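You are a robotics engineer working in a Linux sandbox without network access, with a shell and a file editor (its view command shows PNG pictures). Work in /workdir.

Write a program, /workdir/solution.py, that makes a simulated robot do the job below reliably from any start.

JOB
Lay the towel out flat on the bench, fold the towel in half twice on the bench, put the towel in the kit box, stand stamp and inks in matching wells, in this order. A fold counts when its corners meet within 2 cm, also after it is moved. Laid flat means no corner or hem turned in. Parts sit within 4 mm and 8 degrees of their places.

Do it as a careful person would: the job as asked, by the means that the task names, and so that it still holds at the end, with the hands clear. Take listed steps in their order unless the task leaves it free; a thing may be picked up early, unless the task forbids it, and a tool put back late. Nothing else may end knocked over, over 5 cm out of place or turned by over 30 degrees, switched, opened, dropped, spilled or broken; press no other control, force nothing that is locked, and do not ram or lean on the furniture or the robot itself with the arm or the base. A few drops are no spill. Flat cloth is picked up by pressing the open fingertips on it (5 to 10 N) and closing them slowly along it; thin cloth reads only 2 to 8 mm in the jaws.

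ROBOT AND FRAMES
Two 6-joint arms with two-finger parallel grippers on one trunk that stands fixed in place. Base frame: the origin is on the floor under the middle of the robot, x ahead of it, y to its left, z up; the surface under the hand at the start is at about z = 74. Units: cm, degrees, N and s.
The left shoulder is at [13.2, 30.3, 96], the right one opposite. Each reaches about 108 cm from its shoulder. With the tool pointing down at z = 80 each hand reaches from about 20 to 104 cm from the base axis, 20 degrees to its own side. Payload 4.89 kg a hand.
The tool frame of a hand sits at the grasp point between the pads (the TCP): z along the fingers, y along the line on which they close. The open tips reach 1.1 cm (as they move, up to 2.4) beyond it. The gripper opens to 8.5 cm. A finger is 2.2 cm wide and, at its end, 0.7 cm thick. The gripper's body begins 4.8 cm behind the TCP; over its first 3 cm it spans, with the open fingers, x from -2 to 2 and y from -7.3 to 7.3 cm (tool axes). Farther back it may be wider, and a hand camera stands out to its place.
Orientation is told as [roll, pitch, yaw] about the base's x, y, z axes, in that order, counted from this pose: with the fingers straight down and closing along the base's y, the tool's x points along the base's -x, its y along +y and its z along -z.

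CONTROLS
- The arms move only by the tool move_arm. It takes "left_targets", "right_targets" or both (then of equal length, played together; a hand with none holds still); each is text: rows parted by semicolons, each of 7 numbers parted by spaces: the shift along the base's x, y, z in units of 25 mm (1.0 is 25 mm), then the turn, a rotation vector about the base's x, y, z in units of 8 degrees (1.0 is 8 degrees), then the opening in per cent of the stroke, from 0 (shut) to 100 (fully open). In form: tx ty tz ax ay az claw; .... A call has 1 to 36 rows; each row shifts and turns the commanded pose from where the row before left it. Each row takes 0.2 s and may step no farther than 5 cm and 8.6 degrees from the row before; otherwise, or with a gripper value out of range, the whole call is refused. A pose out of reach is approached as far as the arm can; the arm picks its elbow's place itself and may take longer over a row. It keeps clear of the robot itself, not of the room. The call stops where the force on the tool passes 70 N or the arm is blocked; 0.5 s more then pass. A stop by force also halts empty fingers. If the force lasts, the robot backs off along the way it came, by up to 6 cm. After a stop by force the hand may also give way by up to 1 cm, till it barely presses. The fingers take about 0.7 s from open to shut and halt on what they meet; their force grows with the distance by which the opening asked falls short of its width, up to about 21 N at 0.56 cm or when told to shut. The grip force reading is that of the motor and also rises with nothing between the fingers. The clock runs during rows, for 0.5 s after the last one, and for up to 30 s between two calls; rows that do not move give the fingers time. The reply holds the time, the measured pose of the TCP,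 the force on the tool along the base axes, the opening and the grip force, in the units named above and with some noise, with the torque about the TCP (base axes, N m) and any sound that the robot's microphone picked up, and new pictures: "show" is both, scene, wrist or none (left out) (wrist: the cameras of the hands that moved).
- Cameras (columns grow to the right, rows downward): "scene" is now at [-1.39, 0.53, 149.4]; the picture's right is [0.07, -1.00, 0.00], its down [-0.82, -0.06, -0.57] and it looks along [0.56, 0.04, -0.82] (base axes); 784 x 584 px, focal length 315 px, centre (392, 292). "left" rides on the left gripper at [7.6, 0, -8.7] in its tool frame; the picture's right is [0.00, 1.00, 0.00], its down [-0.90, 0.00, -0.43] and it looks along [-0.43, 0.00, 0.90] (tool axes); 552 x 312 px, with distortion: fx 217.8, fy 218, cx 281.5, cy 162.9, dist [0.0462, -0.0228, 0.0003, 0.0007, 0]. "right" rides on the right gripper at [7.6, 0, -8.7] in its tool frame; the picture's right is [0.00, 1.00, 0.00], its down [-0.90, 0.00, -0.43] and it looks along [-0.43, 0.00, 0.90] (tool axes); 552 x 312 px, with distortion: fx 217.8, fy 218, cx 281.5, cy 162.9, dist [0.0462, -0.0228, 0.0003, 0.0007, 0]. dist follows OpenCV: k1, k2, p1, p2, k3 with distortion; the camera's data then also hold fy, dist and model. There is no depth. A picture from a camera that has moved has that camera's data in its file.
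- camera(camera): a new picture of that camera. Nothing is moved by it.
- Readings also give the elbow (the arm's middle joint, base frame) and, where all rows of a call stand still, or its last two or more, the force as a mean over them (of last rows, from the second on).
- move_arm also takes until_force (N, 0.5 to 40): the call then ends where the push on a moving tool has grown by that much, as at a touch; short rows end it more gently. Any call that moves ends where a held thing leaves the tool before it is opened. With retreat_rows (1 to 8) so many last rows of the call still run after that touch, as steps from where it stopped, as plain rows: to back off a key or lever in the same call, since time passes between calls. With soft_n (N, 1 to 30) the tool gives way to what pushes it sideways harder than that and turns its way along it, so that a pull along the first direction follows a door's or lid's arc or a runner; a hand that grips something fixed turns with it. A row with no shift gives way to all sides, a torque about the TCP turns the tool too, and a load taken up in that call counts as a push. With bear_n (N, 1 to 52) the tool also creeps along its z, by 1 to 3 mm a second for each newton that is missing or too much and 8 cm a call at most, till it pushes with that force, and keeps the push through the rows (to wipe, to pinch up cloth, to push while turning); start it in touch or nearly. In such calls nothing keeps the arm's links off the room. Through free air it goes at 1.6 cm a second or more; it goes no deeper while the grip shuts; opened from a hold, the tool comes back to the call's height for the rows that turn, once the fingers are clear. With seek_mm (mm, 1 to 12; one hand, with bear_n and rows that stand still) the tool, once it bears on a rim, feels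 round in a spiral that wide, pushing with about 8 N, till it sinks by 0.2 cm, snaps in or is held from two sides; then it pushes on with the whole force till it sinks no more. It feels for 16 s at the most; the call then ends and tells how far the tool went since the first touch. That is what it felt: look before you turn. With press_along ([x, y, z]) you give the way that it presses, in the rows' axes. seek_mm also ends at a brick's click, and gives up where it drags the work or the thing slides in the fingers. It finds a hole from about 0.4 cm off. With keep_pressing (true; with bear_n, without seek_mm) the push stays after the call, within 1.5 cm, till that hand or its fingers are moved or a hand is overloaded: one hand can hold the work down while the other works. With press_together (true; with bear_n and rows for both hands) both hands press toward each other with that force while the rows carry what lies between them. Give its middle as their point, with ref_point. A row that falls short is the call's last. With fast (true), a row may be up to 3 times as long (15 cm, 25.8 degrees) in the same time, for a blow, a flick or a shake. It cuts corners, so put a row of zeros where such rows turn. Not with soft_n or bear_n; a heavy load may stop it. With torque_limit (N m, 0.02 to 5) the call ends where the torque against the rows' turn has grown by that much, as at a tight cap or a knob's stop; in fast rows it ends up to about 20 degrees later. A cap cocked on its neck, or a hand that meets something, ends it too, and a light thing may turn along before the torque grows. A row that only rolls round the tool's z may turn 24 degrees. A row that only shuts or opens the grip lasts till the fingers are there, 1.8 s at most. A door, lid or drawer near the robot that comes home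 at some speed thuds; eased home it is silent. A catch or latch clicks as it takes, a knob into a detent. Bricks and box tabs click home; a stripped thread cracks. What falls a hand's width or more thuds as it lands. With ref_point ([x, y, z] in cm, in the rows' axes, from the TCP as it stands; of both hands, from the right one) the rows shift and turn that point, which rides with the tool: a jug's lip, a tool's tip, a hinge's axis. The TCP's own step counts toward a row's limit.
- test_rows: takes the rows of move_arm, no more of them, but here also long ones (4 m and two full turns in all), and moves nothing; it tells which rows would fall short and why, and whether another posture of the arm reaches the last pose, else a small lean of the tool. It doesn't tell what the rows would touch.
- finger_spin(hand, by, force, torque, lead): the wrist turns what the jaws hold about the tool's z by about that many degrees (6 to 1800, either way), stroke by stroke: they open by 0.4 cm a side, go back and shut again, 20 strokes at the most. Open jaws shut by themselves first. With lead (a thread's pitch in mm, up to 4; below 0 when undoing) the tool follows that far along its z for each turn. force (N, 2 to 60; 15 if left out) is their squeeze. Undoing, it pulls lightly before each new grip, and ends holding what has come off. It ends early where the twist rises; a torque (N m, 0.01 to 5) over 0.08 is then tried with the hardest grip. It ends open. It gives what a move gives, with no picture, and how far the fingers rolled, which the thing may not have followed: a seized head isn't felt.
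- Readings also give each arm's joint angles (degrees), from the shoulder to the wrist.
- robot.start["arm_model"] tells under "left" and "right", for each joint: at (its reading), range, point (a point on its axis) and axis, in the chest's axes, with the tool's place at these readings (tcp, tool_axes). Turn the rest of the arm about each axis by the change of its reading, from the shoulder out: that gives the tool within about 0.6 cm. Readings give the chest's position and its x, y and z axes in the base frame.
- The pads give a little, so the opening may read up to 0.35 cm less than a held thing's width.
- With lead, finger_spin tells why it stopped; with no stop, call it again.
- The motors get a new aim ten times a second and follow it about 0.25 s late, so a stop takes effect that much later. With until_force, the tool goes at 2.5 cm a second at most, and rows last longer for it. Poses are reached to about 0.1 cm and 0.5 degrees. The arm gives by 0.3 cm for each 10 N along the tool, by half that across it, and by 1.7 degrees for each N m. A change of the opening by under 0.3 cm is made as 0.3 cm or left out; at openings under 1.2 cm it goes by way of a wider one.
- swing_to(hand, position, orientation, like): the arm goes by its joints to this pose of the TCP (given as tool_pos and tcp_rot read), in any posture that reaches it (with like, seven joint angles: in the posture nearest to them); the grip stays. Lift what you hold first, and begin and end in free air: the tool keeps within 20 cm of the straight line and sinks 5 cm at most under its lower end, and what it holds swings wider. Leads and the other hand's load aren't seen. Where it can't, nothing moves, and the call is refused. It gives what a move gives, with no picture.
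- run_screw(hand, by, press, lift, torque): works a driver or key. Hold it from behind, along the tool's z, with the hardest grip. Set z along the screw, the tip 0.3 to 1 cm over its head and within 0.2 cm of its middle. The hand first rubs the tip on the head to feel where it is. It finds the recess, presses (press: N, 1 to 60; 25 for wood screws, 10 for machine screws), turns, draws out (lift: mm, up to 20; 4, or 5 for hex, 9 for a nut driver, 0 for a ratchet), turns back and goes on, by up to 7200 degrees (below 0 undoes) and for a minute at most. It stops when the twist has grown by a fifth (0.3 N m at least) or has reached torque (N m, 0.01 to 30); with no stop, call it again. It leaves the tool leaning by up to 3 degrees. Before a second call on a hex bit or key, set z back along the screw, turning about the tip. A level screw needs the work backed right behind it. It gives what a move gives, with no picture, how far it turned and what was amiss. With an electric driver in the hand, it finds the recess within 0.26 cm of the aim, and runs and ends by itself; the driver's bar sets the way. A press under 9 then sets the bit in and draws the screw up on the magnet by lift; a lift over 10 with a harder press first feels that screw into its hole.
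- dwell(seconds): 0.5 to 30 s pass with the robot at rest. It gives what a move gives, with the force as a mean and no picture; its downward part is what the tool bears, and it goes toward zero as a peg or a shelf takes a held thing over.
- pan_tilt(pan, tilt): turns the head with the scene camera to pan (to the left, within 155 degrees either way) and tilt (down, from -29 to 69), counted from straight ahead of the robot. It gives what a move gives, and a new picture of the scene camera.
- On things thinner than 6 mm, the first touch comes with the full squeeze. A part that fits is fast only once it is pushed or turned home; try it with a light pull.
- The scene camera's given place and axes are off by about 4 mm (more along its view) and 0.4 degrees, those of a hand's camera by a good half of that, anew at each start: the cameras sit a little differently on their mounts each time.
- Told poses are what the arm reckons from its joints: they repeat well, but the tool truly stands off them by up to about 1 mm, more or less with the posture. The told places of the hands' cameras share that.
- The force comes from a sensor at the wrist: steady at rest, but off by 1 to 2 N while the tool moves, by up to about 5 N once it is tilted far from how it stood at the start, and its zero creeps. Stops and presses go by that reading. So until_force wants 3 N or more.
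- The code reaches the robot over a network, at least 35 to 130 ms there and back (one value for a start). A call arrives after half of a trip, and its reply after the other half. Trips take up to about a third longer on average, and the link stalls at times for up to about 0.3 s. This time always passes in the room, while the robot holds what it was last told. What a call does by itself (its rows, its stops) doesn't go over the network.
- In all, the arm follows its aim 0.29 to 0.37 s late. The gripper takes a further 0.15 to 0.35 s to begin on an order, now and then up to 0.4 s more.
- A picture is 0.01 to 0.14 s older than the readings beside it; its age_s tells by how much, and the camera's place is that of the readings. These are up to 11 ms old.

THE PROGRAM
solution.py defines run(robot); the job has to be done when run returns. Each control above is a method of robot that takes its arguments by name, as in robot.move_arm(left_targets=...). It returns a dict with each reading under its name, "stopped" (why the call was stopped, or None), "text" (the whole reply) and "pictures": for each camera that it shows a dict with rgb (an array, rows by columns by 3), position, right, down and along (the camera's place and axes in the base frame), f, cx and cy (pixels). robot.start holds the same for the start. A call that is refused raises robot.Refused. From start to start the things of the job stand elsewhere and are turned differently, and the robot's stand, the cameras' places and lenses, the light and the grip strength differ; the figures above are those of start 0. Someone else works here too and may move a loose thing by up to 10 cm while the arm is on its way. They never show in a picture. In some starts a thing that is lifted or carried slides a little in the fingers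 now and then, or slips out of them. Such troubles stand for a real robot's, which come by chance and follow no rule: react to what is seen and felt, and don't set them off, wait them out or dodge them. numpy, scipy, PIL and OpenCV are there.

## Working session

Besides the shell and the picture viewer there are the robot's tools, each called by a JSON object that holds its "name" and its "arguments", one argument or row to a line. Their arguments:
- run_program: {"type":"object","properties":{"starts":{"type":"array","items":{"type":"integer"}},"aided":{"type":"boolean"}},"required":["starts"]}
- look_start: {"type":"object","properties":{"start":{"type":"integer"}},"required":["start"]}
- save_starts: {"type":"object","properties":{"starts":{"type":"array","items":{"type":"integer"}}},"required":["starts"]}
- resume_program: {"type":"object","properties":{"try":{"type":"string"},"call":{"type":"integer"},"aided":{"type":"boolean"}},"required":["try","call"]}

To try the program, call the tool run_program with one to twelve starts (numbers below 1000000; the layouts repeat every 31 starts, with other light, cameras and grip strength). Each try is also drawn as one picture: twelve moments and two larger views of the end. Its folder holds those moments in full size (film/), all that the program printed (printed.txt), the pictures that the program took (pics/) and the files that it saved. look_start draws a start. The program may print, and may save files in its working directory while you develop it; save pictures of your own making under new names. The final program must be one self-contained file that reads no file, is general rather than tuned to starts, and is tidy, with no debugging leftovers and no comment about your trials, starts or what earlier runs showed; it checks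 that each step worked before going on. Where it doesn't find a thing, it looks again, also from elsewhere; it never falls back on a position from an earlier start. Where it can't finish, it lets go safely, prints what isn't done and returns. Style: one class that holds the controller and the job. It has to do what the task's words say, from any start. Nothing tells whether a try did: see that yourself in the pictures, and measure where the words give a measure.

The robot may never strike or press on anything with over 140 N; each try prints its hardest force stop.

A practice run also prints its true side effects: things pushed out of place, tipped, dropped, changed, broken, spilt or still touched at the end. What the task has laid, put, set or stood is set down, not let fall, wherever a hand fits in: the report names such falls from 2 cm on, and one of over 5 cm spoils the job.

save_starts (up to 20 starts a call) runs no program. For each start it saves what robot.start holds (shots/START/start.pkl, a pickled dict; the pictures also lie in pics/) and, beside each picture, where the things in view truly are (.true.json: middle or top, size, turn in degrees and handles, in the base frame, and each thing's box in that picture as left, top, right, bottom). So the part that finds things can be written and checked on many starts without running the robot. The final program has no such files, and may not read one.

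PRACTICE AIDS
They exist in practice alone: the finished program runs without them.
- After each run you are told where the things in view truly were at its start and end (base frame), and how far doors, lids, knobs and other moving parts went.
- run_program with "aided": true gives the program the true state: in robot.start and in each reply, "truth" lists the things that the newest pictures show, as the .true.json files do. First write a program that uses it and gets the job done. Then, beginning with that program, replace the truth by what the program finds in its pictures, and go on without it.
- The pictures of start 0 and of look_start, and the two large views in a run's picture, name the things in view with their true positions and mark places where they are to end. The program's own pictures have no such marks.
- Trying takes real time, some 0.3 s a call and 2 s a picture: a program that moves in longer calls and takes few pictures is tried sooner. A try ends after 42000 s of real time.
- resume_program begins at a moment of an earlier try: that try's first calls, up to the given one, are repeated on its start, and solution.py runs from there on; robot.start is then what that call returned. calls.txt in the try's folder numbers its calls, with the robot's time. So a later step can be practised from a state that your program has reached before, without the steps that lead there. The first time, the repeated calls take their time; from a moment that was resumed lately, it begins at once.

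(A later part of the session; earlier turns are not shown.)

```bash
cd /workdir && for n in 16 17 22 26 29; do echo "== $n"; grep -E '^>> (FLAT|K |ERR|BOXED|GAUGE)' runs/075_start$n/log.txt | cut -c1-200; done
```

```text
== 16
>> FLAT 89 185
>> K f1.pin 98 [[13.8,-23.8,0.0],[13.7,23.0,0.8],[-13.9,24.3,0.0],[-13.6,-22.6,0.5]] | 27.4 27.6 | top 7.1 w 0.26 0.26
>> K f1.hang 100 [[1.1,-23.8,1.1],[1.7,22.9,1.4],[-1.3,24.4,1.0],[-2.5,-22.4,1.5]] | 3.9 3.4 | top 18.3 w 0.26 0.26
>> K f1.hang 102 [[1.0,-23.7,1.1],[1.5,22.9,1.4],[-1.7,24.4,1.1],[-2.8,-22.4,1.5]] | 4.1 3.6 | top 18.3 w 0.26 0.26
>> K f1.laid 105 [[-12.0,-23.8,0.0],[-11.9,23.4,0.1],[-15.5,24.3,0.0],[-15.3,-22.9,0.5]] | 3.5 3.8 | top 3.2 w 0.26 0.26
>> K f1.see 112 [[-12.0,-23.8,0.0],[-11.8,23.4,0.1],[-15.3,24.3,0.0],[-15.3,-22.9,0.5]] | 3.5 3.7 | top 1.7 w 8.51 1.82
>> K f2.pin 125 [[-20.1,3.9,0.0],[19.4,4.5,0.1],[19.8,8.2,0.0],[-18.9,7.4,0.5]] | 3.7 3.7 | top 8.3 w 0.35 0.51
>> K f2.hang 127 [[-0.7,8.2,1.7],[-0.7,6.3,2.2],[0.0,9.1,2.2],[-4.1,10.0,4.9]] | 5.0 2.9 2.0 5.1 1.2 5.7 | top 26.0 w 0.35 0.48
>> K f2.hang 129 [[-0.8,8.1,1.8],[-1.1,6.2,2.2],[-0.5,9.2,2.2],[-4.2,10.1,4.9]] | 5.0 3.0 2.0 4.6 1.2 5.7 | top 26.0 w 0.35 0.48
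>> K f2.laid 132 [[-21.3,8.9,0.4],[-19.5,6.3,1.0],[-20.1,9.5,0.3],[-18.7,10.5,0.2]] | 3.0 3.3 3.1 1.8 1.3 4.3 | top 3.8 w 0.35 0.48
>> K bx.see 141 [[-21.3,8.6,0.4],[-19.6,6.1,1.0],[-20.2,9.2,0.3],[-18.9,10.1,0.2]] | 2.9 3.3 3.1 1.6 1.3 4.2 | top 2.2 w 8.51 1.79
>> GAUGE 150 l 8 2.17/1.1 2.23/1.7 2.16/1.5 2.15/1.1 [[0.8,2.1],[2.8,4.7],[1.8,1.5],[3.1,0.6]] moved [0.0, 0.0, 0.0]
>> K bx.pin 156 [[-20.3,6.0,0.5],[-19.7,4.3,0.4],[-19.9,7.6,0.4],[-17.9,7.5,0.2]] | 2.9 3.3 1.9 2.0 1.6 3.7 | top 7.5 w 0.35 0.38
>> K bx.hang 159 [[-1.8,8.2,5.7],[-1.0,6.4,5.6],[0.4,7.7,4.6],[-1.7,10.8,8.8]] | 4.0 2.2 2.0 5.6 2.5 5.5 | top 29.6 w 0.35 0.38
>> K bx.laid 161 [[-21.5,8.5,0.6],[-21.4,5.1,0.8],[-22.0,8.2,0.9],[-19.3,10.2,0.7]] | 2.8 3.2 3.4 3.4 0.7 5.5 | top 3.6 w 0.35 0.38
>> K bx.see 169 [[-21.5,8.2,0.6],[-21.5,4.8,0.8],[-22.0,7.9,0.9],[-19.4,9.9,0.7]] | 2.7 3.1 3.4 3.3 0.7 5.5 | top 2.8 w 8.48 1.79
>> GAUGE none
>> BOXED 169 384
== 17
>> FLAT 124 277
>> K f1.pin 133 [[14.0,23.5,0.2],[13.5,-23.2,0.9],[-13.8,-24.1,0.0],[-14.2,23.3,0.0]] | 28.2 27.3 | top 7.1 w 0.23 0.23
>> K f1.hang 135 [[1.4,23.7,1.2],[0.6,-23.2,1.3],[-0.0,-24.0,1.1],[-1.4,23.3,1.3]] | 2.9 1.0 | top 18.4 w 0.23 0.23
>> K f1.hang 137 [[1.2,23.6,1.1],[0.3,-23.2,1.3],[-0.2,-24.1,1.1],[-1.4,23.3,1.2]] | 2.6 1.0 | top 18.5 w 0.23 0.23
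>> K f1.laid 140 [[-12.2,23.5,0.0],[-13.9,-22.1,0.0],[-15.5,-24.0,0.0],[-15.5,23.2,0.0]] | 3.4 2.5 | top 3.2 w 0.23 0.23
>> K f1.see 145 [[-12.1,23.4,0.0],[-13.7,-22.2,0.0],[-15.3,-24.1,0.0],[-15.5,23.0,0.0]] | 3.4 2.5 | top 1.8 w 8.53 1.85
>> K f2.pin 159 [[-17.9,-2.7,0.0],[17.2,-3.7,0.0],[19.1,-4.9,0.0],[-18.0,-6.1,0.0]] | 3.3 2.3 | top 9.7 w 0.39 0.36
>> K f2.hang 161 [[0.0,-5.5,2.6],[-0.0,-5.2,3.6],[0.9,-6.7,3.3],[-1.8,-7.2,4.3]] | 3.0 1.8 1.0 2.9 1.6 2.7 | top 27.1 w 0.39 0.36
>> K f2.hang 163 [[-0.1,-5.5,2.6],[-0.2,-5.2,3.6],[0.7,-6.7,3.3],[-2.1,-7.2,4.4]] | 3.1 1.7 1.0 3.0 1.6 2.8 | top 27.1 w 0.39 0.36
>> K f2.laid 166 [[-20.4,-6.8,0.0],[-18.4,-5.2,0.3],[-18.5,-7.5,0.1],[-19.4,-7.5,0.1]] | 1.2 2.4 2.6 0.8 2.0 2.5 | top 4.9 w 0.39 0.36
>> K bx.see 173 [[-20.3,-6.9,0.0],[-18.3,-5.3,0.4],[-18.6,-7.7,0.1],[-19.4,-7.6,0.1]] | 1.1 2.4 2.6 0.8 1.9 2.5 | top 2.6 w 8.53 1.77
>> GAUGE 182 l 0 2.39/1.6 2.45/1.0 2.09/0.7 2.43/1.2 [[0.1,0.6],[2.1,2.3],[1.9,-0.1],[1.0,-0.1]] moved [0.0, 0.0, 0.0]
>> K bx.pin 188 [[-20.3,-7.4,0.1],[-19.0,-6.5,0.4],[-19.2,-8.8,0.2],[-19.2,-8.1,0.3]] | 1.3 2.4 1.6 0.7 1.8 1.7 | top 7.7 w 0.36 0.31
>> K bx.hang 191 [[-1.7,-7.2,5.5],[-1.9,-7.9,6.0],[-0.8,-8.0,4.6],[-2.6,-8.8,8.1]] | 3.2 1.8 0.9 4.0 1.5 2.4 | top 29.4 w 0.36 0.31
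>> K bx.laid 193 [[-22.1,-6.9,1.0],[-21.2,-7.6,1.6],[-22.1,-8.3,0.6],[-20.1,-8.6,0.8]] | 2.6 1.5 1.3 2.0 1.5 1.7 | top 3.8 w 0.31 0.31
>> K bx.see 200 [[-22.1,-6.9,1.0],[-21.2,-7.7,1.6],[-22.1,-8.3,0.6],[-20.1,-8.7,0.8]] | 2.6 1.5 1.3 2.0 1.5 1.7 | top 2.6 w 1.85 8.53
>> GAUGE none
>> BOXED 200 463
== 22
>> FLAT 108 228
>> K f1.pin 117 [[13.9,-23.7,0.0],[13.6,23.1,0.0],[-13.4,24.0,0.3],[-13.8,-22.7,0.3]] | 27.7 27.0 | top 7.2 w 0.28 0.25
>> K f1.hang 119 [[0.6,-23.6,0.8],[0.6,23.1,1.4],[-0.9,24.0,1.5],[-2.5,-23.0,1.6]] | 3.3 1.8 | top 18.5 w 0.28 0.25
>> K f1.hang 121 [[0.4,-23.7,0.9],[0.1,23.1,1.3],[-1.6,24.1,1.5],[-2.6,-23.0,1.6]] | 3.2 1.9 | top 18.4 w 0.28 0.25
>> K f1.laid 124 [[-12.1,-23.5,0.0],[-14.8,23.1,0.6],[-15.0,23.9,0.8],[-15.3,-22.5,0.3]] | 3.4 0.8 | top 3.3 w 0.28 0.25
>> K f1.see 129 [[-12.1,-23.4,0.0],[-14.8,23.1,0.6],[-15.0,23.9,0.8],[-15.2,-22.4,0.3]] | 3.3 0.8 | top 2.2 w 8.51 1.85
>> K f2.pin 140 [[-20.5,3.3,0.0],[20.5,6.4,0.8],[21.0,6.7,1.1],[-19.9,6.6,0.3]] | 3.4 0.6 | top 7.5 w 0.45 0.36
>> K f2.hang 142 [[0.1,7.2,0.2],[1.0,6.4,0.4],[2.5,8.4,1.4],[-2.8,8.0,1.8]] | 3.4 2.7 1.1 5.3 2.9 4.3 | top 24.9 w 0.45 0.36
>> K f2.hang 144 [[0.1,7.2,0.2],[1.0,6.3,0.4],[2.5,8.3,1.4],[-2.8,8.0,1.8]] | 3.4 2.7 1.2 5.3 2.9 4.3 | top 24.9 w 0.45 0.36
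>> K f2.laid 147 [[-22.3,8.3,0.0],[-22.4,6.8,0.0],[-20.8,8.8,0.0],[-21.3,8.8,0.8]] | 1.4 2.6 1.5 0.9 1.6 2.4 | top 2.9 w 0.45 0.36
>> K bx.see 156 [[-22.3,8.3,0.0],[-22.4,6.8,0.0],[-20.8,8.9,0.0],[-21.3,8.9,0.8]] | 1.4 2.6 1.5 0.9 1.6 2.4 | top 2.2 w 8.51 1.76
>> GAUGE 166 l 13 0.61/-0.4 0.61/1.0 0.64/-0.2 0.63/0.0 [[0.2,0.9],[0.1,2.4],[1.7,0.4],[1.2,0.4]] moved [0.0, 0.1, 0.0]
>> K bx.pin 172 [[-21.4,7.5,0.0],[-21.5,6.2,0.0],[-19.9,8.3,0.0],[-20.4,8.0,0.9]] | 1.4 2.6 1.3 1.0 1.7 2.3 | top 6.9 w 0.39 0.25
>> K bx.hang 175 [[-0.2,5.5,3.4],[1.0,5.3,3.6],[1.1,8.4,4.9],[-2.2,7.5,5.4]] | 3.5 3.4 1.2 3.5 3.5 4.3 | top 28.8 w 0.39 0.25
>> K bx.laid 177 [[-23.5,5.8,0.6],[-23.5,5.6,0.5],[-21.7,8.7,0.5],[-21.8,7.9,1.5]] | 2.8 3.6 0.2 1.3 3.4 3.0 | top 3.6 w 0.39 0.25
>> K bx.see 185 [[-23.6,5.9,0.6],[-23.5,5.7,0.5],[-21.8,8.9,0.5],[-21.9,8.0,1.5]] | 2.8 3.6 0.2 1.3 3.5 3.0 | top 3.6 w 8.48 1.85
>> GAUGE none
>> BOXED 185 435
== 26
>> FLAT 128 285
>> K f1.pin 137 [[-13.8,23.9,0.0],[-14.0,-23.1,0.0],[14.0,-23.3,0.0],[13.3,23.2,1.0]] | 27.1 27.9 | top 7.4 w 0.25 0.25
>> K f1.hang 139 [[-0.7,23.9,4.9],[-0.0,-23.1,4.6],[0.0,-23.5,4.8],[0.7,23.3,5.3]] | 1.6 0.4 | top 22.1 w 0.25 0.25
>> K f1.hang 141 [[-0.9,24.0,1.3],[-0.2,-22.9,1.0],[-0.1,-23.4,1.1],[0.6,23.3,1.7]] | 1.7 0.5 | top 18.5 w 0.25 0.25
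>> K f1.laid 144 [[-15.3,23.7,0.2],[-14.9,-23.6,0.0],[-13.8,-24.0,0.0],[-15.3,23.3,0.0]] | 0.4 1.1 | top 3.3 w 0.25 0.25
>> K f1.see 149 [[-15.5,23.7,0.1],[-15.0,-23.5,0.0],[-13.9,-23.9,0.0],[-15.3,23.3,0.0]] | 0.4 1.1 | top 1.8 w 8.53 1.84
>> K f2.pin 160 [[20.8,6.8,0.2],[-20.0,4.9,0.0],[-20.4,4.1,0.0],[20.7,6.8,0.0]] | 0.2 0.9 | top 7.9 w 0.58 0.36
>> K f2.hang 162 [[0.2,8.0,1.7],[-0.9,4.5,1.9],[-1.0,3.7,1.1],[-1.2,5.2,1.3]] | 3.1 1.1 3.6 1.5 4.4 1.0 | top 25.4 w 0.58 0.36
>> K f2.hang 164 [[0.0,8.0,1.8],[-0.9,4.6,2.0],[-1.0,3.9,1.2],[-1.1,5.4,1.4]] | 2.9 1.1 3.5 1.5 4.3 1.0 | top 25.5 w 0.58 0.36
>> K f2.laid 167 [[-21.2,8.3,0.0],[-21.9,4.8,0.3],[-22.1,4.2,0.3],[-21.2,6.5,1.4]] | 2.2 0.6 3.6 2.7 4.1 2.2 | top 3.2 w 0.58 0.32
>> K bx.see 176 [[-21.1,8.2,0.0],[-21.8,4.8,0.3],[-22.0,4.2,0.3],[-21.2,6.5,1.4]] | 2.2 0.6 3.6 2.7 4.1 2.2 | top 2.5 w 8.53 1.84
>> GAUGE 185 l 0 1.42/0.4 1.19/0.0 1.22/0.9 1.16/-0.1 [[1.4,0.4],[0.8,3.8],[0.6,4.3],[1.4,2.1]] moved [0.0, 0.0, 0.1]
>> K bx.pin 191 [[-19.9,9.1,0.0],[-19.9,4.4,0.4],[-20.1,4.2,0.3],[-19.9,7.5,1.2]] | 2.0 0.3 4.7 3.4 4.9 3.2 | top 7.1 w 0.29 0.43
>> K bx.hang 193 [[-0.0,11.3,4.7],[-0.4,5.0,6.2],[-1.1,3.5,5.0],[-1.3,8.8,4.8]] | 2.8 2.0 6.5 5.3 7.9 4.1 | top 28.5 w 0.29 0.36
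>> K bx.laid 195 [[-21.3,10.4,2.2],[-20.7,5.4,0.8],[-21.5,3.8,1.1],[-21.3,9.3,2.1]] | 1.1 1.8 5.2 5.6 6.7 4.2 | top 3.3 w 0.29 0.36
>> K bx.see 203 [[-21.2,10.5,2.2],[-20.6,5.5,0.8],[-21.4,3.9,1.1],[-21.2,9.4,2.1]] | 1.1 1.8 5.2 5.6 6.7 4.2 | top 3.2 w 8.53 1.76
>> ERR 203 the towel's corners don't meet
== 29
>> FLAT 203 462
>> K f1.pin 212 [[13.9,23.3,0.7],[13.9,-23.7,0.1],[-13.7,-23.7,0.0],[-13.7,23.7,1.1]] | 27.6 27.6 | top 7.1 w 0.25 0.29
>> K f1.hang 214 [[1.5,23.3,1.3],[4.2,-22.6,1.9],[1.6,-23.5,2.1],[-2.6,22.4,1.4]] | 4.2 2.7 | top 18.4 w 0.25 0.29
>> K f1.hang 216 [[1.1,23.3,1.3],[4.2,-22.6,1.9],[1.6,-23.5,2.1],[-2.9,22.5,1.5]] | 4.1 2.7 | top 18.4 w 0.25 0.29
>> K f1.laid 219 [[-11.9,23.8,0.0],[-11.9,-23.5,0.0],[-15.1,-23.7,0.0],[-15.2,23.3,2.0]] | 3.9 3.2 | top 2.9 w 0.25 0.29
>> K f1.see 226 [[-11.8,23.8,0.0],[-11.8,-23.4,0.0],[-14.9,-23.6,0.0],[-15.1,23.3,2.0]] | 3.9 3.1 | top 2.1 w 8.51 1.77
>> K f2.pin 236 [[-19.7,-4.4,0.0],[19.7,-4.5,0.0],[19.7,-7.7,0.0],[-19.0,-7.7,2.1]] | 3.9 3.2 | top 8.4 w 0.51 0.36
>> K f2.hang 238 [[-1.3,-7.1,2.1],[-0.6,-6.7,1.9],[0.1,-8.4,2.3],[-6.4,-7.0,4.1]] | 5.5 1.9 0.9 6.9 1.9 6.2 | top 25.7 w 0.47 0.36
>> K f2.hang 240 [[-1.4,-7.3,2.2],[-0.6,-6.8,2.0],[0.1,-8.5,2.5],[-6.4,-7.3,4.2]] | 5.4 1.9 0.9 6.8 1.9 6.1 | top 25.8 w 0.47 0.36
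>> K f2.laid 243 [[-20.0,-8.9,0.6],[-18.2,-7.4,2.2],[-18.8,-9.4,1.3],[-19.9,-9.6,4.3]] | 3.8 2.4 2.9 3.2 1.5 3.5 | top 4.4 w 0.51 0.36
>> K bx.see 252 [[-20.3,-8.9,0.5],[-18.4,-7.3,2.0],[-19.2,-9.4,1.0],[-20.3,-9.6,4.0]] | 3.6 2.4 2.9 3.2 1.3 3.6 | top 4.1 w 8.51 1.77
>> GAUGE 262 r 0 2.00/1.2 1.54/0.8 1.63/0.8 1.68/0.6 [[1.3,1.7],[3.4,3.2],[2.3,1.2],[1.2,1.0]] moved [0.6, 0.3, 1.9]
>> K bx.pin 268 [[-20.2,-8.2,0.0],[-18.1,-6.6,1.4],[-19.5,-8.4,0.1],[-19.8,-9.0,2.5]] | 2.7 2.6 3.0 2.5 0.7 3.2 | top 7.8 w 0.44 0.32
>> K bx.hang 271 [[-3.7,-8.8,6.7],[-2.9,-8.3,6.7],[-1.7,-9.0,5.9],[-8.4,-6.7,10.1]] | 6.2 1.6 0.9 8.3 2.2 6.7 | top 29.2 w 0.4 0.32
>> K bx.laid 273 [[-21.5,-9.6,0.5],[-19.3,-8.2,0.9],[-20.4,-9.5,0.8],[-19.5,-10.2,2.7]] | 3.0 1.7 2.6 2.2 1.1 2.7 | top 4.0 w 0.4 0.32
>> K bx.see 280 [[-21.6,-9.6,0.5],[-19.4,-8.1,1.0],[-20.5,-9.5,0.9],[-19.7,-10.2,2.7]] | 3.0 1.8 2.7 2.1 1.2 2.7 | top 3.5 w 1.81 8.47
>> GAUGE none
>> BOXED 280 682
```

```bash
cd /workdir && cat src/00_head.py src/10_arm.py
```

```text
"""Lay a towel flat, fold it twice, put it in the kit box, then seat the stamp and the inks.

Units are cm, degrees and N, in the base frame.  A hand's pose is six numbers: the point where
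its shut fingertips meet, its yaw, and its lean (a level vector toward which the fingers point,
as long as the angle by which they leave the vertical).
"""
from itertools import combinations, permutations, product
from types import SimpleNamespace

import cv2
import numpy as np
from scipy import ndimage
from scipy.spatial.transform import Rotation

HANDS = ("left", "right")
SIDE = {"left": 1.0, "right": -1.0}
OTHER = {"left": "right", "right": "left"}
NEAR, FAR = -1, 1               # the towel's two long sides, and the ways toward them

BENCH_Z = 74.0
STROKE = 8.5                    # widest opening of the jaws
TIP = 2.4                       # from the TCP to the shut fingertips
CAMERA_MOUNT = (-7.6, 0.0, 8.7 + TIP)   # a hand's camera, from its fingertips
FINGERTIP_HALVES = (0.9, 0.5)   # of the end face of the shut fingers
WRIST_RANGE = 168.0
MAX_LEAN = 42.0                 # at the bench; with more, the forearm comes down on things
TRUNK_FRONT = 26.0              # a wrist stays ahead of this
ARM_GAP = 2.5                   # least room between the two arms
ROOM = (15.0, 135.0, -105.0, 115.0)     # x and y bounds of the bench map
WOOD = np.array([1.17, 1.0, 0.815])     # the bench's colour in a balanced picture
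WOOD_WARMTH = 0.35

TOWEL_LONG, TOWEL_SHORT = 47.3, 34.4
TOWEL_AREA = TOWEL_LONG * TOWEL_SHORT
TOWEL_DIAGONAL = float(np.hypot(TOWEL_LONG, TOWEL_SHORT))
PAD_LONG, PAD_SHORT = TOWEL_LONG / 2, TOWEL_SHORT / 2      # the towel, folded twice
LAYER = 0.1                     # thickness of the cloth under a fingertip
FIRM = 0.135                    # jaws narrower than this hold cloth by its very edge
DOUBLED = 0.225                 # jaws wider than this hold more than one layer
FOURFOLD = (0.27, 0.8)          # jaws between these widths clamp four layers
OUTLINE_STEP = 0.2
PATCH = np.array(list(product(np.linspace(-0.5, 0.5, 9), repeat=2)))    # points all over a unit square
BITES = (2.6, 3.0, 3.8, 4.8)    # how much of a corner a pinch takes in, try after try
TRAIL_WIDTHS = (7, 10, 13, 14, 14, 12, 10, 8, 6)    # room beside a trailed towel, tail to head
FLING = ((-24, 0), (-16, 0), (-8, 0), (0, 0), (0, -2), (-7, -9), (-14, -17), (-17, -20))    # ahead, up
HOVER = 0.12                    # of a smoothing finger above the cloth
GRIP_INSET = 2.2                # of a pinch from the end of a crease
RIDGE_OPENING, RIDGE_FORCE = 4.6, 10
EDGE_BITE, LIP_GRIP = 2.3, 0.75
RUCK_LIFT, RUCK_GRIPS = 3.9, (1.3, 0.9, 1.6)
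TAUTNESS = 0.014                # by this share a carried crease is stretched
CREASE_BIAS = {1: 0.15, 2: 0.3, 4: 0.0}     # makes up for the lower half's longer way round the crease
BAY_REACH = 11.0                # from the middle of the bay to where the crease is let go
# Way still to go, and height: each a share of the hanging length and some cm.  Then the tilt.
LANDING = ((1.3, 0, 1, 2, 0), (0.42, 0, 0.5, 0, 10), (0, 0, 0, 1.7, 35))
BAY_LANDING = ((1, 7, 1, 1.5, 0), (1, 0, 1, -0.5, 0), (0.2, 0.5, 0.36, 0, 0), (0, 0, 0, 1.5, 0))
SWING = ((0.52, 0), (0.26, 0), (0, 0), (0.26, 0.31), (0.63, 0.85), (1, 1))      # shares ahead and down

WELL_PITCH, STAMP_PITCH = 5.4, 5.8
WELL_Z = BENCH_Z + 2.3          # top of the insert that holds the wells
RING_RADIUS = 2.47
CAP_RADIUS = 1.8
POT_HEIGHT = 4.9
STAMP_SIDE, BLOCK_HEIGHT, STAMP_HEIGHT = 3.8, 2.7, 6.3
KNOB_RADIUS = 1.28
TRAY_Z = BENCH_Z + 0.5          # floor of the tray, and of the box
BOX_HALF, BOX_DEPTH = 14.5, 3.1
BAY_HALVES = np.array([13.8, 10.5])     # of the box's compartment for the towel
INKS = ("red", "yellow", "green", "blue")
PART_HEIGHT = {"stamp": STAMP_HEIGHT, **dict.fromkeys(INKS, POT_HEIGHT)}
GRIP_HEIGHT = {"stamp": BLOCK_HEIGHT, **dict.fromkeys(INKS, 2.4)}    # fingertips above a part's foot


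class KitJob:
    """Controls the two arms and carries out the job."""

    def __init__(self, robot):
        self.robot = robot
        self.state = dict(robot.start)
        self.opening = {hand: self.state[hand + "_grip_width"] for hand in HANDS}
        self.arms = {hand: self.measure_arm(robot.start["arm_model"][hand]) for hand in HANDS}
        self.mount_error = {"left": np.zeros(3), "right": np.zeros(3), "scene": np.zeros(3)}
        self.wood_seen = {camera: [] for camera in self.mount_error}
        self.bench = None
        self.box = None
        self.parts = {}
        self.done = []
        self.site = None
        self.towel_near = None
        self.misses = []
        self.laid = []

    # ------------------------------------------------------------------ small geometry

    @staticmethod
    def changed(record, **fields):
        return SimpleNamespace(**{**vars(record), **fields})

    @staticmethod
    def unit(vector):
        vector = np.asarray(vector, float)
        return vector / np.maximum(np.linalg.norm(vector, axis=-1, keepdims=True), 1e-9)

    @staticmethod
    def heading(vector):
        return float(np.degrees(np.arctan2(vector[1], vector[0])))

    @staticmethod
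    def toward(degrees):
        return np.array([np.cos(np.radians(degrees)), np.sin(np.radians(degrees))])

    @staticmethod
    def leftward(vector):
        return np.array([-vector[1], vector[0]])

    @staticmethod
    def wrap(degrees, period=360.0):
        return (degrees + period / 2) % period - period / 2

    @staticmethod
    def gap(a, b):
        return float(np.linalg.norm(np.asarray(a)[:2] - np.asarray(b)[:2]))

    @staticmethod
    def at(point, z, yaw, lean=(0.0, 0.0)):
        return np.array([point[0], point[1], z, yaw, lean[0], lean[1]], float)

    @staticmethod
    def shifted(pose, by=(0.0, 0.0), z=None):
        pose = np.array(pose, float)
        pose[:2] += by
        if z is not None:
            pose[2] = z
        return pose

    @staticmethod
    def raised(pose, by):
        return pose + [0, 0, by, 0, 0, 0]

    def arc(self, first, last, profile):
        """Poses between two others, each given by its share of the way and its height."""
        return [self.shifted(first + share * (last - first), z=BENCH_Z + height)
                for share, height in profile]

    # ------------------------------------------------------------------ arm model

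    def measure_arm(self, model):
        """Link lengths and offsets of one arm, from the robot's own description."""
        points = np.array(model["point"]) + self.state["chest position"]
        normal = np.array(model["axis"][1])
        base, shoulder, _, elbow, wrist, _, flange = points

        def in_plane(vector):
            return np.linalg.norm(vector - normal * (vector @ normal))

        tcp = np.array(model["tcp"]) + self.state["chest position"]
        knuckle = (flange - wrist) @ model["axis"][5]
        return SimpleNamespace(
            base=base, upper=in_plane(elbow - shoulder), fore=in_plane(wrist - elbow),
            offset=(points[5] - base) @ normal, knuckle=abs(knuckle),
            hand=abs((tcp - wrist) @ model["axis"][6]) + TIP)

    @staticmethod
    def turn_of(pose):
        lean = Rotation.from_rotvec([pose[5], -pose[4], 0.0], degrees=True)
        return lean * Rotation.from_euler("z", pose[3], degrees=True)

    def fingers_of(self, pose):
        angle = np.radians(np.hypot(pose[4], pose[5]))
        return np.append(np.sin(angle) * self.unit(pose[4:6]), -np.cos(angle))

    def pose_of(self, tip, turn):
        fingers = turn.apply([0.0, 0.0, -1.0])
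        lean = np.degrees(np.arccos(np.clip(-fingers[2], -1, 1))) * self.unit(fingers[:2])
        pose = self.at(tip, tip[2], 0.0, lean)
        pose[3] = (self.turn_of(pose).inv() * turn).as_rotvec(degrees=True)[2]
        return pose

    def pose(self, hand):
        """The hand's present pose, with its yaw counted the way that the wrist can turn."""
        turn = Rotation.from_euler("xyz", self.state[hand + "_tcp_rot"], degrees=True)
        tip = self.state[hand + "_tool_pos"] + turn.apply([0.0, 0.0, -TIP])
        return self.unwound(hand, self.pose_of(tip, turn))

    def unwound(self, hand, pose):
        joints = self.posture(hand, pose)
        about = joints.bearing + joints.twist
        return self.at(pose, pose[2], about + self.wrap(pose[3] - about), pose[4:6])

    def posture(self, hand, pose):
        """Where the arm's joints are for a pose, and how much reach it has to spare."""
        arm = self.arms[hand]
        fingers = self.fingers_of(pose)
        knuckle = pose[:3] - arm.hand * fingers
        out = (knuckle - arm.base)[:2]
        skew = np.arcsin(np.clip(arm.offset / np.linalg.norm(out), -1, 1))
        bearing = self.heading(out) - np.degrees(skew)
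        ahead = np.append(self.toward(bearing), 0.0)
        normal = np.append(self.toward(bearing + 90), 0.0)
        forward = self.unit(np.cross(fingers, normal))
        corner = knuckle - arm.knuckle * forward
        wrist = corner - arm.offset * normal
        span = np.linalg.norm(wrist - arm.base)
        cosine = (arm.upper ** 2 + span ** 2 - arm.fore ** 2) / (2 * arm.upper * span)
        rise = np.arctan2(wrist[2] - arm.base[2], (wrist - arm.base) @ ahead)
        rise += np.arccos(np.clip(cosine, -1, 1))
        elbow = arm.base + arm.upper * (np.cos(rise) * ahead + [0.0, 0.0, np.sin(rise)])
        return SimpleNamespace(bearing=bearing, spare=arm.upper + arm.fore - span, elbow=elbow,
                               wrist=wrist, corner=corner, knuckle=knuckle,
                               inboard=arm.offset * normal,
                               cramped=span < 25 or (wrist - arm.base) @ ahead < 15,
                               twist=-self.heading(self.turn_of(pose).inv().apply(forward)))

    def reachable(self, hand, pose):
        return self.posture(hand, pose).spare >= 0.7

    def comfortable(self, hand, pose, spare=1.2):
        """Whether the arm takes a pose with room to spare, in its joints and from the wall."""
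        joints = self.posture(hand, pose)
        return (joints.spare >= spare and abs(joints.twist) < WRIST_RANGE and not joints.cramped
                and not self.overhang(hand, pose))

    def overhang(self, hand, pose):
        """By how much a hand is too near the bench's far edge, where a wall may stand."""
        if self.bench is None or pose[:2] @ self.bench.back < self.bench.depth - 35:
            return 0.0
        joints = self.posture(hand, pose)
        bulges = pose[:3] + self.turn_of(pose).apply([CAMERA_MOUNT, (0, 3, 8), (0, -3, 8)])
        bulges = np.vstack([bulges, joints.knuckle, joints.corner])
        return max((bulges[:, :2] @ self.bench.back).max() + 6.0 - self.bench.depth, 0.0)

    def allowed(self, hand, pose):
        """The nearest pose that is within reach and clear of the wall."""
        pose = self.leaned(hand, pose)
        excess = self.overhang(hand, pose)
        return self.shifted(pose, -excess * self.bench.back) if excess else pose

    def leaned(self, hand, pose, way=None):
        """The pose, leaning just as far as the arm needs (outward unless told), else drawn in."""
        if self.reachable(hand, pose):
            return pose
        outward = self.unit(pose[:2] - self.arms[hand].base[:2])
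        way = outward if way is None else way
        along, most = pose[4:6] @ way, np.clip(MAX_LEAN + pose[2] - BENCH_Z - 2, MAX_LEAN, 76)
        room = max(np.sqrt(max(along ** 2 + most ** 2 - pose[4:6] @ pose[4:6], 0)) - along, 0)

        def eased(amount):
            inward, lean = -max(amount - room, 0) * outward, min(amount, room) * way
            return pose + [*inward, 0, 0, *lean]

        low, high = 0.0, room + 30
        for _ in range(9):
            middle = (low + high) / 2
            low, high = (low, middle) if self.reachable(hand, eased(middle)) else (middle, high)
        return eased(high)

    def body(self, hand, pose, opening):
        """Spheres (x, y, z, radius) that cover the arm and its hand."""
        joints, base = self.posture(hand, pose), self.arms[hand].base
        turn = self.turn_of(pose)
        camera_side, closing, back = turn.apply([[-1, 0, 0], [0, 1, 0], [0, 0, 1]])
        tip, inboard = pose[:3], joints.inboard
        limbs = [(base + inboard, joints.elbow + inboard, 7.5),
                 (joints.elbow + inboard, joints.elbow, 7.5),
                 (joints.elbow, joints.wrist, 5.0),
                 (joints.wrist - 0.1 * inboard, joints.corner, 5.0),
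                 (1.2 * joints.corner - 0.2 * joints.knuckle, joints.knuckle, 4.7),
                 (joints.knuckle + 2 * back, tip + 11 * back, 4.7),
                 (tip + 11.5 * back - 2.5 * camera_side, tip + 12 * back + 8 * camera_side, 3.0)]
        for sign in (-1, 1):
            root = tip + 8 * back + sign * (2.5 + 0.3 * opening) * closing
            limbs.append((tip + back + sign * opening / 2 * closing, root, 2.2))
        spheres = []
        for start, end, radius in limbs:
            count = int(np.linalg.norm(end - start) / (0.6 * radius)) + 2
            spheres += [[*centre, radius] for centre in np.linspace(start, end, count)]
        return np.array(spheres)

    def headroom(self, pose, opening):
        """How far a hand, apart from its fingertips, stays above the bench and what is on it."""
        half = opening / 2
        stations = [(1.1, half + 1.3, 3.0), (2.0, half + 3.0, 5.0), (2.0, 6.4 + 0.22 * half, 8.5),
                    (4.3, 2.5, 11.0)]
        outline = ndimage.zoom(stations, (2.5, 1), order=1)
        points = [(a * x, b * y, z) for x, y, z in outline for a in (-1, 1) for b in (-1, 1)]
        points += [(x, y, z) for x, z in ((-5.5, 10.0), (-9.8, 11.0)) for y in (-2.4, 2.4)]
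        points = pose[:3] + self.turn_of(pose).apply(points)
        return float((points[:, 2] - self.ground(points, 1.0)).min())

    def ground(self, points, radius):
        """The height of what lies under these points, or this near to them."""
        return np.select([self.depth_in_bay(points) > radius, self.depth_in_box(points) > -radius,
                          self.clearance(points) < radius, self.on_bench(points) > -radius],
                         [TRAY_Z, TRAY_Z + BOX_DEPTH, TRAY_Z + STAMP_HEIGHT, BENCH_Z])

    def manageable(self, hand, pose, before=None):
        """Whether the arm takes a pose clear of everything, without unwinding its wrist on the way."""
        joints = self.posture(hand, pose)
        if joints.spare < 0.9 or before is not None and abs(joints.twist - self.posture(hand, before).twist) > 180:
            return False
        bulges = np.array([joints.knuckle, joints.corner, joints.wrist])
        return (joints.knuckle[0] > TRUNK_FRONT and self.comfortable(hand, pose, 0.9)
                and (pose[2] > BENCH_Z + 15 or self.headroom(pose, 2.0) > 0.7
                     and (bulges[:, 2] - self.ground(bulges, 8.0)).min() > 9))

    def room_between(self, poses, opening=4.0):
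        """The clear distance between the two arms at these poses."""
        return self.apart(*(self.body(hand, poses[hand], opening) for hand in HANDS))

    @staticmethod
    def apart(first, second):
        distance = np.linalg.norm(first[:, None, :3] - second[None, :, :3], axis=2)
        return float((distance - first[:, None, 3] - second[None, :, 3]).min())

    def cheapest(self, options, opening):
        """Of each hand's options (a pose and a cost), the best that keep the arms apart, or None."""
        bodies = {}
        for choice in sorted(product(*options.values()), key=lambda both: sum(o.cost for o in both)):
            for hand, option in zip(options, choice):
                if id(option) not in bodies:
                    bodies[id(option)] = self.body(hand, option.pose, opening)
            if len(choice) == 1 or self.apart(*(bodies[id(option)] for option in choice)) > ARM_GAP:
                return dict(zip(options, choice))
        return None

    # ------------------------------------------------------------------ motion

    def call(self, control, **arguments):
        reply = getattr(self.robot, control)(**arguments)
        self.state.update(reply)
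        return reply

    def send(self, rows, **options):
        targets = {hand + "_targets": "; ".join(" ".join(f"{value:.4f}" for value in row)
                                                for row in own) for hand, own in rows.items()}
        return self.call("move_arm", **targets, **options)

    def rows_along(self, hand, poses):
        turns = Rotation.concatenate([self.turn_of(pose) for pose in poses])
        tcp = poses[:, :3] - TIP * turns.apply([0.0, 0.0, -1.0])
        steps = (turns[1:] * turns[:-1].inv()).as_rotvec(degrees=True)
        claw = np.full(len(steps), np.clip(100 * self.opening[hand] / STROKE, 0, 100))
        return np.column_stack([np.diff(tcp, axis=0) / 2.5, steps / 8, claw])

    def timed(self, paths, step, ease):
        """Turn waypoints into one pose a row, in step for both hands and smoothed over `ease`."""
        routes = {}
        for hand, waypoints in paths.items():
            stops = [self.pose(hand)]
            stops += [self.unwound(hand, self.allowed(hand, pose)) for pose in waypoints]
            legs = [np.linspace(a, b, 13)[1:] for a, b in zip(stops, stops[1:])]
            routes[hand] = np.array(stops[:1] + [self.allowed(hand, p) for p in np.vstack(legs)])
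        effort = 1e-6
        for hand, route in routes.items():
            rows = self.rows_along(hand, route)
            effort = np.maximum(effort, np.linalg.norm(rows[:, :3], axis=1) * 2.5 / step)
            effort = np.maximum(effort, np.linalg.norm(rows[:, 3:6], axis=1))
        clock = np.concatenate([[0.0], np.cumsum(effort)])
        ticks = np.linspace(0.0, clock[-1], int(np.ceil(clock[-1])) + 1)
        ticks = np.pad(ticks, ease - 1, mode="edge")
        window = np.ones(ease) / ease
        return {hand: np.column_stack([np.convolve(np.interp(ticks, clock, column), window, "valid")
                                       for column in route.T]) for hand, route in routes.items()}

    def move(self, paths, step=4.5, ease=2, opening=None, **options):
        """Lead each hand through its waypoints.  True if nothing stopped it and it got there."""
        if opening is not None:
            self.opening.update({hand: opening for hand in paths})
        routes = self.timed(paths, step, ease)
        for first in range(0, len(next(iter(routes.values()))) - 1, 35):
            rows = {}
            for hand, route in routes.items():
                part = route[first + 1:first + 36]
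                part = part + np.outer(np.linspace(1, 0, len(part) + 1)[1:],
                                       self.pose(hand) - route[first])
                rows[hand] = self.rows_along(hand, np.vstack([self.pose(hand), part, part[-1]]))
            try:
                if self.send(rows, **options)["stopped"]:
                    return False
            except self.robot.Refused:
                return False
        return all(np.linalg.norm(self.pose(hand)[:3] - route[-1, :3]) < 1.5
                   for hand, route in routes.items())

    def play(self, paths, counts, **options):
        """Lead each hand through its waypoints in one call, with so many rows to each."""
        clock, rows = np.cumsum([0, *counts]), {}
        for hand, path in paths.items():
            columns = [np.interp(range(clock[-1] + 1), clock, column)
                       for column in np.vstack([self.pose(hand), path]).T]
            rows[hand] = self.rows_along(hand, np.column_stack(columns))
        return self.send(rows, **options)

    def go(self, paths, **options):
        """A move that has to arrive."""
        if not self.move(paths, **options):
            raise RuntimeError(self.state["stopped"] or "a hand did not get to its place")

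    def set_jaws(self, hands, opening):
        self.opening.update({hand: opening for hand in hands})
        self.send({hand: [[0, 0, 0, 0, 0, 0, 100 * opening / STROKE]] for hand in hands})

    def width(self, hand):
        return self.state[hand + "_grip_width"]

    def risen(self, hand, z):
        """The hand's pose, upright and at least this high."""
        pose = self.pose(hand)
        return self.at(pose, max(pose[2], z), pose[3])

    def travel(self, goals, over=BENCH_Z + 12, **options):
        """Take empty hands to their goals, high enough to pass over all that is on the bench."""
        def paths():
            return {hand: [self.risen(hand, over), self.shifted(goal, z=max(goal[2], over)), goal]
                    for hand, goal in goals.items()}

        if len(goals) == 1:
            self.make_way(*paths().popitem())
        if not self.move(paths(), **options):
            if self.state["stopped"]:
                raise RuntimeError(self.state["stopped"])
            self.park(*(hand for hand in HANDS if hand not in self.holding()))
            self.go(paths(), **options)

    def make_way(self, hand, waypoints):
        """Park the idle arm if it stands in the way of the working one."""
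        idle, stops = OTHER[hand], [self.pose(hand), *waypoints]
        poses = np.vstack([np.linspace(a, b, 5) for a, b in zip(stops, stops[1:])])
        room = min(self.room_between({hand: self.leaned(hand, pose), idle: self.pose(idle)}, STROKE)
                   for pose in poses)
        if room < 6 and idle not in self.holding():
            self.park(idle)

    def parked(self, hand):
        aside = 14.0 if hand == "left" else 4.0
        return self.at(self.arms[hand].base[:2] + [42.0, aside], BENCH_Z + 26, 0.0)

    def park(self, *hands):
        self.go({hand: [self.risen(hand, BENCH_Z + 14), self.parked(hand)] for hand in hands})
```

```bash
cd /workdir && cat > tmp/eb.py <<'E'
import sys,glob,re,json,numpy as np
for r in sys.argv[1:]:
  for f in sorted(glob.glob(f'runs/{r}_start*/log.txt'),key=lambda s:int(re.findall(r'start(\d+)',s)[0])):
    D={};W={}
    for l in open(f):
        m=re.match(r'>> K (\S+) \d+ (\[\[.*?\]\]).* w (\S+) (\S+)',l)
        if m and m[1] not in D: D[m[1]]=np.array(json.loads(m[2])); W[m[1]]=(m[3],m[4])
    if 'f2.hang' not in D or 'f1.pin' not in D: continue
    top=D['f1.pin'][:,0]<0; lead=D['f2.pin'][:,0]>0
    if top.sum()!=2 or lead.sum()!=2: continue
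    try: o=[int(np.where((top==t)&(lead==l))[0][0]) for t,l in((1,1),(0,1),(0,0),(1,0))]  # bottom outer, bottom inner, top inner, top outer
    except IndexError: continue
    s=f.split('/')[1].replace('_start',':').ljust(7)+''.join(map(str,o))
    F=lambda v:' '.join('%4.1f'%x for x in v)
    k='f1.see' if 'f1.see' in D else 'f1.laid'; v=-D[k][o,0]; s+=' |f1 '+F(v-np.median(v))
    s+=' |pin y '+F(abs(D['f2.pin'][o,1]))+' |hang y '+F(abs(D['f2.hang'][o,1]))+' z '+F(D['f2.hang'][o,2]-D['f2.hang'][o,2].min())
    if 'f2.laid' in D: v=D['f2.laid'][o]; s+=' |laid y '+F(abs(v[:,1]))+' x '+F(v[:,0]-v[:,0].min())
    print(s,*W['f2.hang'])
E
python3 tmp/eb.py 068 069 070 071 072 075
```

```text
072:2  3012 |f1  0.2 -0.2 -2.6  0.5 |pin y  6.5  6.2  4.7  7.5 |hang y  8.0  8.1  5.7  8.9 z  1.3  0.0  3.0  1.3 |laid y  8.5  8.4  6.7  8.5 x  1.5  0.1  1.4  0.0 0.36 0.52
072:3  3012 |f1  0.0  0.3 -0.1 -0.1 |pin y  6.6  6.9  7.0  7.0 |hang y  7.6  8.5  7.3  8.3 z  2.3  0.0  0.6  0.9 |laid y  7.5  8.8  8.0  9.0 x  2.9  0.6  0.0  0.5 0.56 0.36
072:7  2103 |f1  0.2 -0.1 -0.1  0.0 |pin y  7.1  6.9  6.0  5.9 |hang y  8.2  1.5  2.3  6.1 z  2.1  0.4  0.0  2.4 |laid y  8.9  2.0  2.6  5.8 x  2.7  1.0  0.0  2.0 0.23 0.2
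072:9  3012 |f1  0.1 -0.2 -0.1  0.2 |pin y  6.1  6.2  6.6  6.8 |hang y  7.3  8.2  7.8  8.1 z  0.8  0.3  0.0  0.6 |laid y  8.6  8.4  7.9  8.0 x  3.4  0.6  0.0  0.2 0.47 0.39
072:12 3012 |f1  0.1 -0.4 -0.1  0.4 |pin y  6.7  6.5  6.9  7.3 |hang y  7.1  7.5  7.0  8.3 z  1.5  0.1  0.0  0.6 |laid y  6.8  8.9  8.1  9.7 x  4.7  0.2  0.0  0.1 0.32 0.49
072:25 2103 |f1  0.1 -0.1 -0.3  0.0 |pin y  9.0  8.8  8.3  8.6 |hang y  9.6  9.2  9.5  9.7 z  0.6  0.0  0.1  1.1 |laid y 10.4  9.7 10.3 10.6 x  1.3  0.0  0.0  0.4 0.32 0.38
072:26 3012 |f1  0.5 -0.2 -1.5  0.1 |pin y  7.0  6.0  5.5  6.9 |hang y  9.0  4.0  2.3  7.8 z  3.5  0.0  0.8  1.4 |laid y  9.8  1.9  0.5  7.6 x  4.2  0.2  0.0  0.8 1.04 0.32
075:0  0321 |f1  0.0 -0.2  0.1  0.0 |pin y  8.2  8.0  6.4  6.2 |hang y  9.4  8.5  7.6  8.2 z  1.1  0.5  0.0  1.5 |laid y 10.2  9.8  9.0  8.8 x  1.3  0.7  0.0  0.4 0.43 0.4
075:3  1230 |f1  0.0  0.0 -4.3  0.0 |pin y  7.3  6.4  2.0  6.2 |hang y  8.0  2.8  6.3  5.4 z  2.7  0.1  0.0  0.1 |laid y  9.1  1.8  4.7  5.8 x  4.1  7.1  0.0  1.6 0.53 0.25
075:4  0321 |f1  0.1 -0.7 -0.2  0.2 |pin y  7.3  6.4  6.1  6.4 |hang y  7.8  0.1  8.8  7.2 z  0.8  0.9  0.0  3.0 |laid y  8.9  0.4  7.0  8.9 x  6.4  5.4  0.0  2.6 1.0 0.44
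075:7  3012 |f1 -0.1  0.2 -0.1  0.0 |pin y  6.8  7.1  8.0  8.1 |hang y  9.1  7.8  8.6  9.2 z  1.1  0.0  0.5  1.3 |laid y  7.9  6.5  8.7  9.5 x  5.2  0.5  0.6  0.0 0.51 0.43
075:9  3012 |f1 -0.1 -0.1  0.1  0.0 |pin y  6.0  5.3  6.0  6.2 |hang y  7.2  6.3  5.7  6.6 z  2.8  0.0  0.6  1.8 |laid y  8.9  7.5  7.2  8.1 x  3.6  0.0  0.0  1.0 0.39 0.36
075:16 2103 |f1  1.7 -1.8 -1.7  1.7 |pin y  8.2  4.5  3.9  7.4 |hang y  9.1  6.3  8.2 10.0 z  0.5  0.5  0.0  3.2 |laid y  9.5  6.3  8.9 10.5 x  1.2  1.8  0.0  2.6 0.35 0.48
075:17 2103 |f1  0.8 -0.8 -2.4  1.0 |pin y  4.9  3.7  2.7  6.1 |hang y  6.7  5.2  5.5  7.2 z  0.7  1.0  0.0  1.7 |laid y  7.5  5.2  6.8  7.5 x  1.9  2.0  0.0  1.0 0.39 0.36
075:22 2103 |f1  0.1 -0.1 -2.8  0.3 |pin y  6.7  6.4  3.3  6.6 |hang y  8.4  6.4  7.2  8.0 z  1.2  0.2  0.0  1.6 |laid y  8.8  6.8  8.3  8.8 x  1.6  0.0  0.1  1.1 0.45 0.36
075:26 0321 |f1  0.3  0.2 -1.2 -0.2 |pin y  6.8  6.8  4.1  4.9 |hang y  8.0  5.2  3.7  4.5 z  0.6  0.2  0.0  0.8 |laid y  8.3  6.5  4.2  4.8 x  0.9  0.9  0.0  0.2 0.58 0.36
075:29 2103 |f1  1.5 -1.6 -1.6  1.7 |pin y  7.7  4.5  4.4  7.7 |hang y  8.4  6.7  7.1  7.0 z  0.4  0.0  0.2  2.2 |laid y  9.4  7.4  8.9  9.6 x  1.2  1.8  0.0  0.1 0.47 0.36
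```

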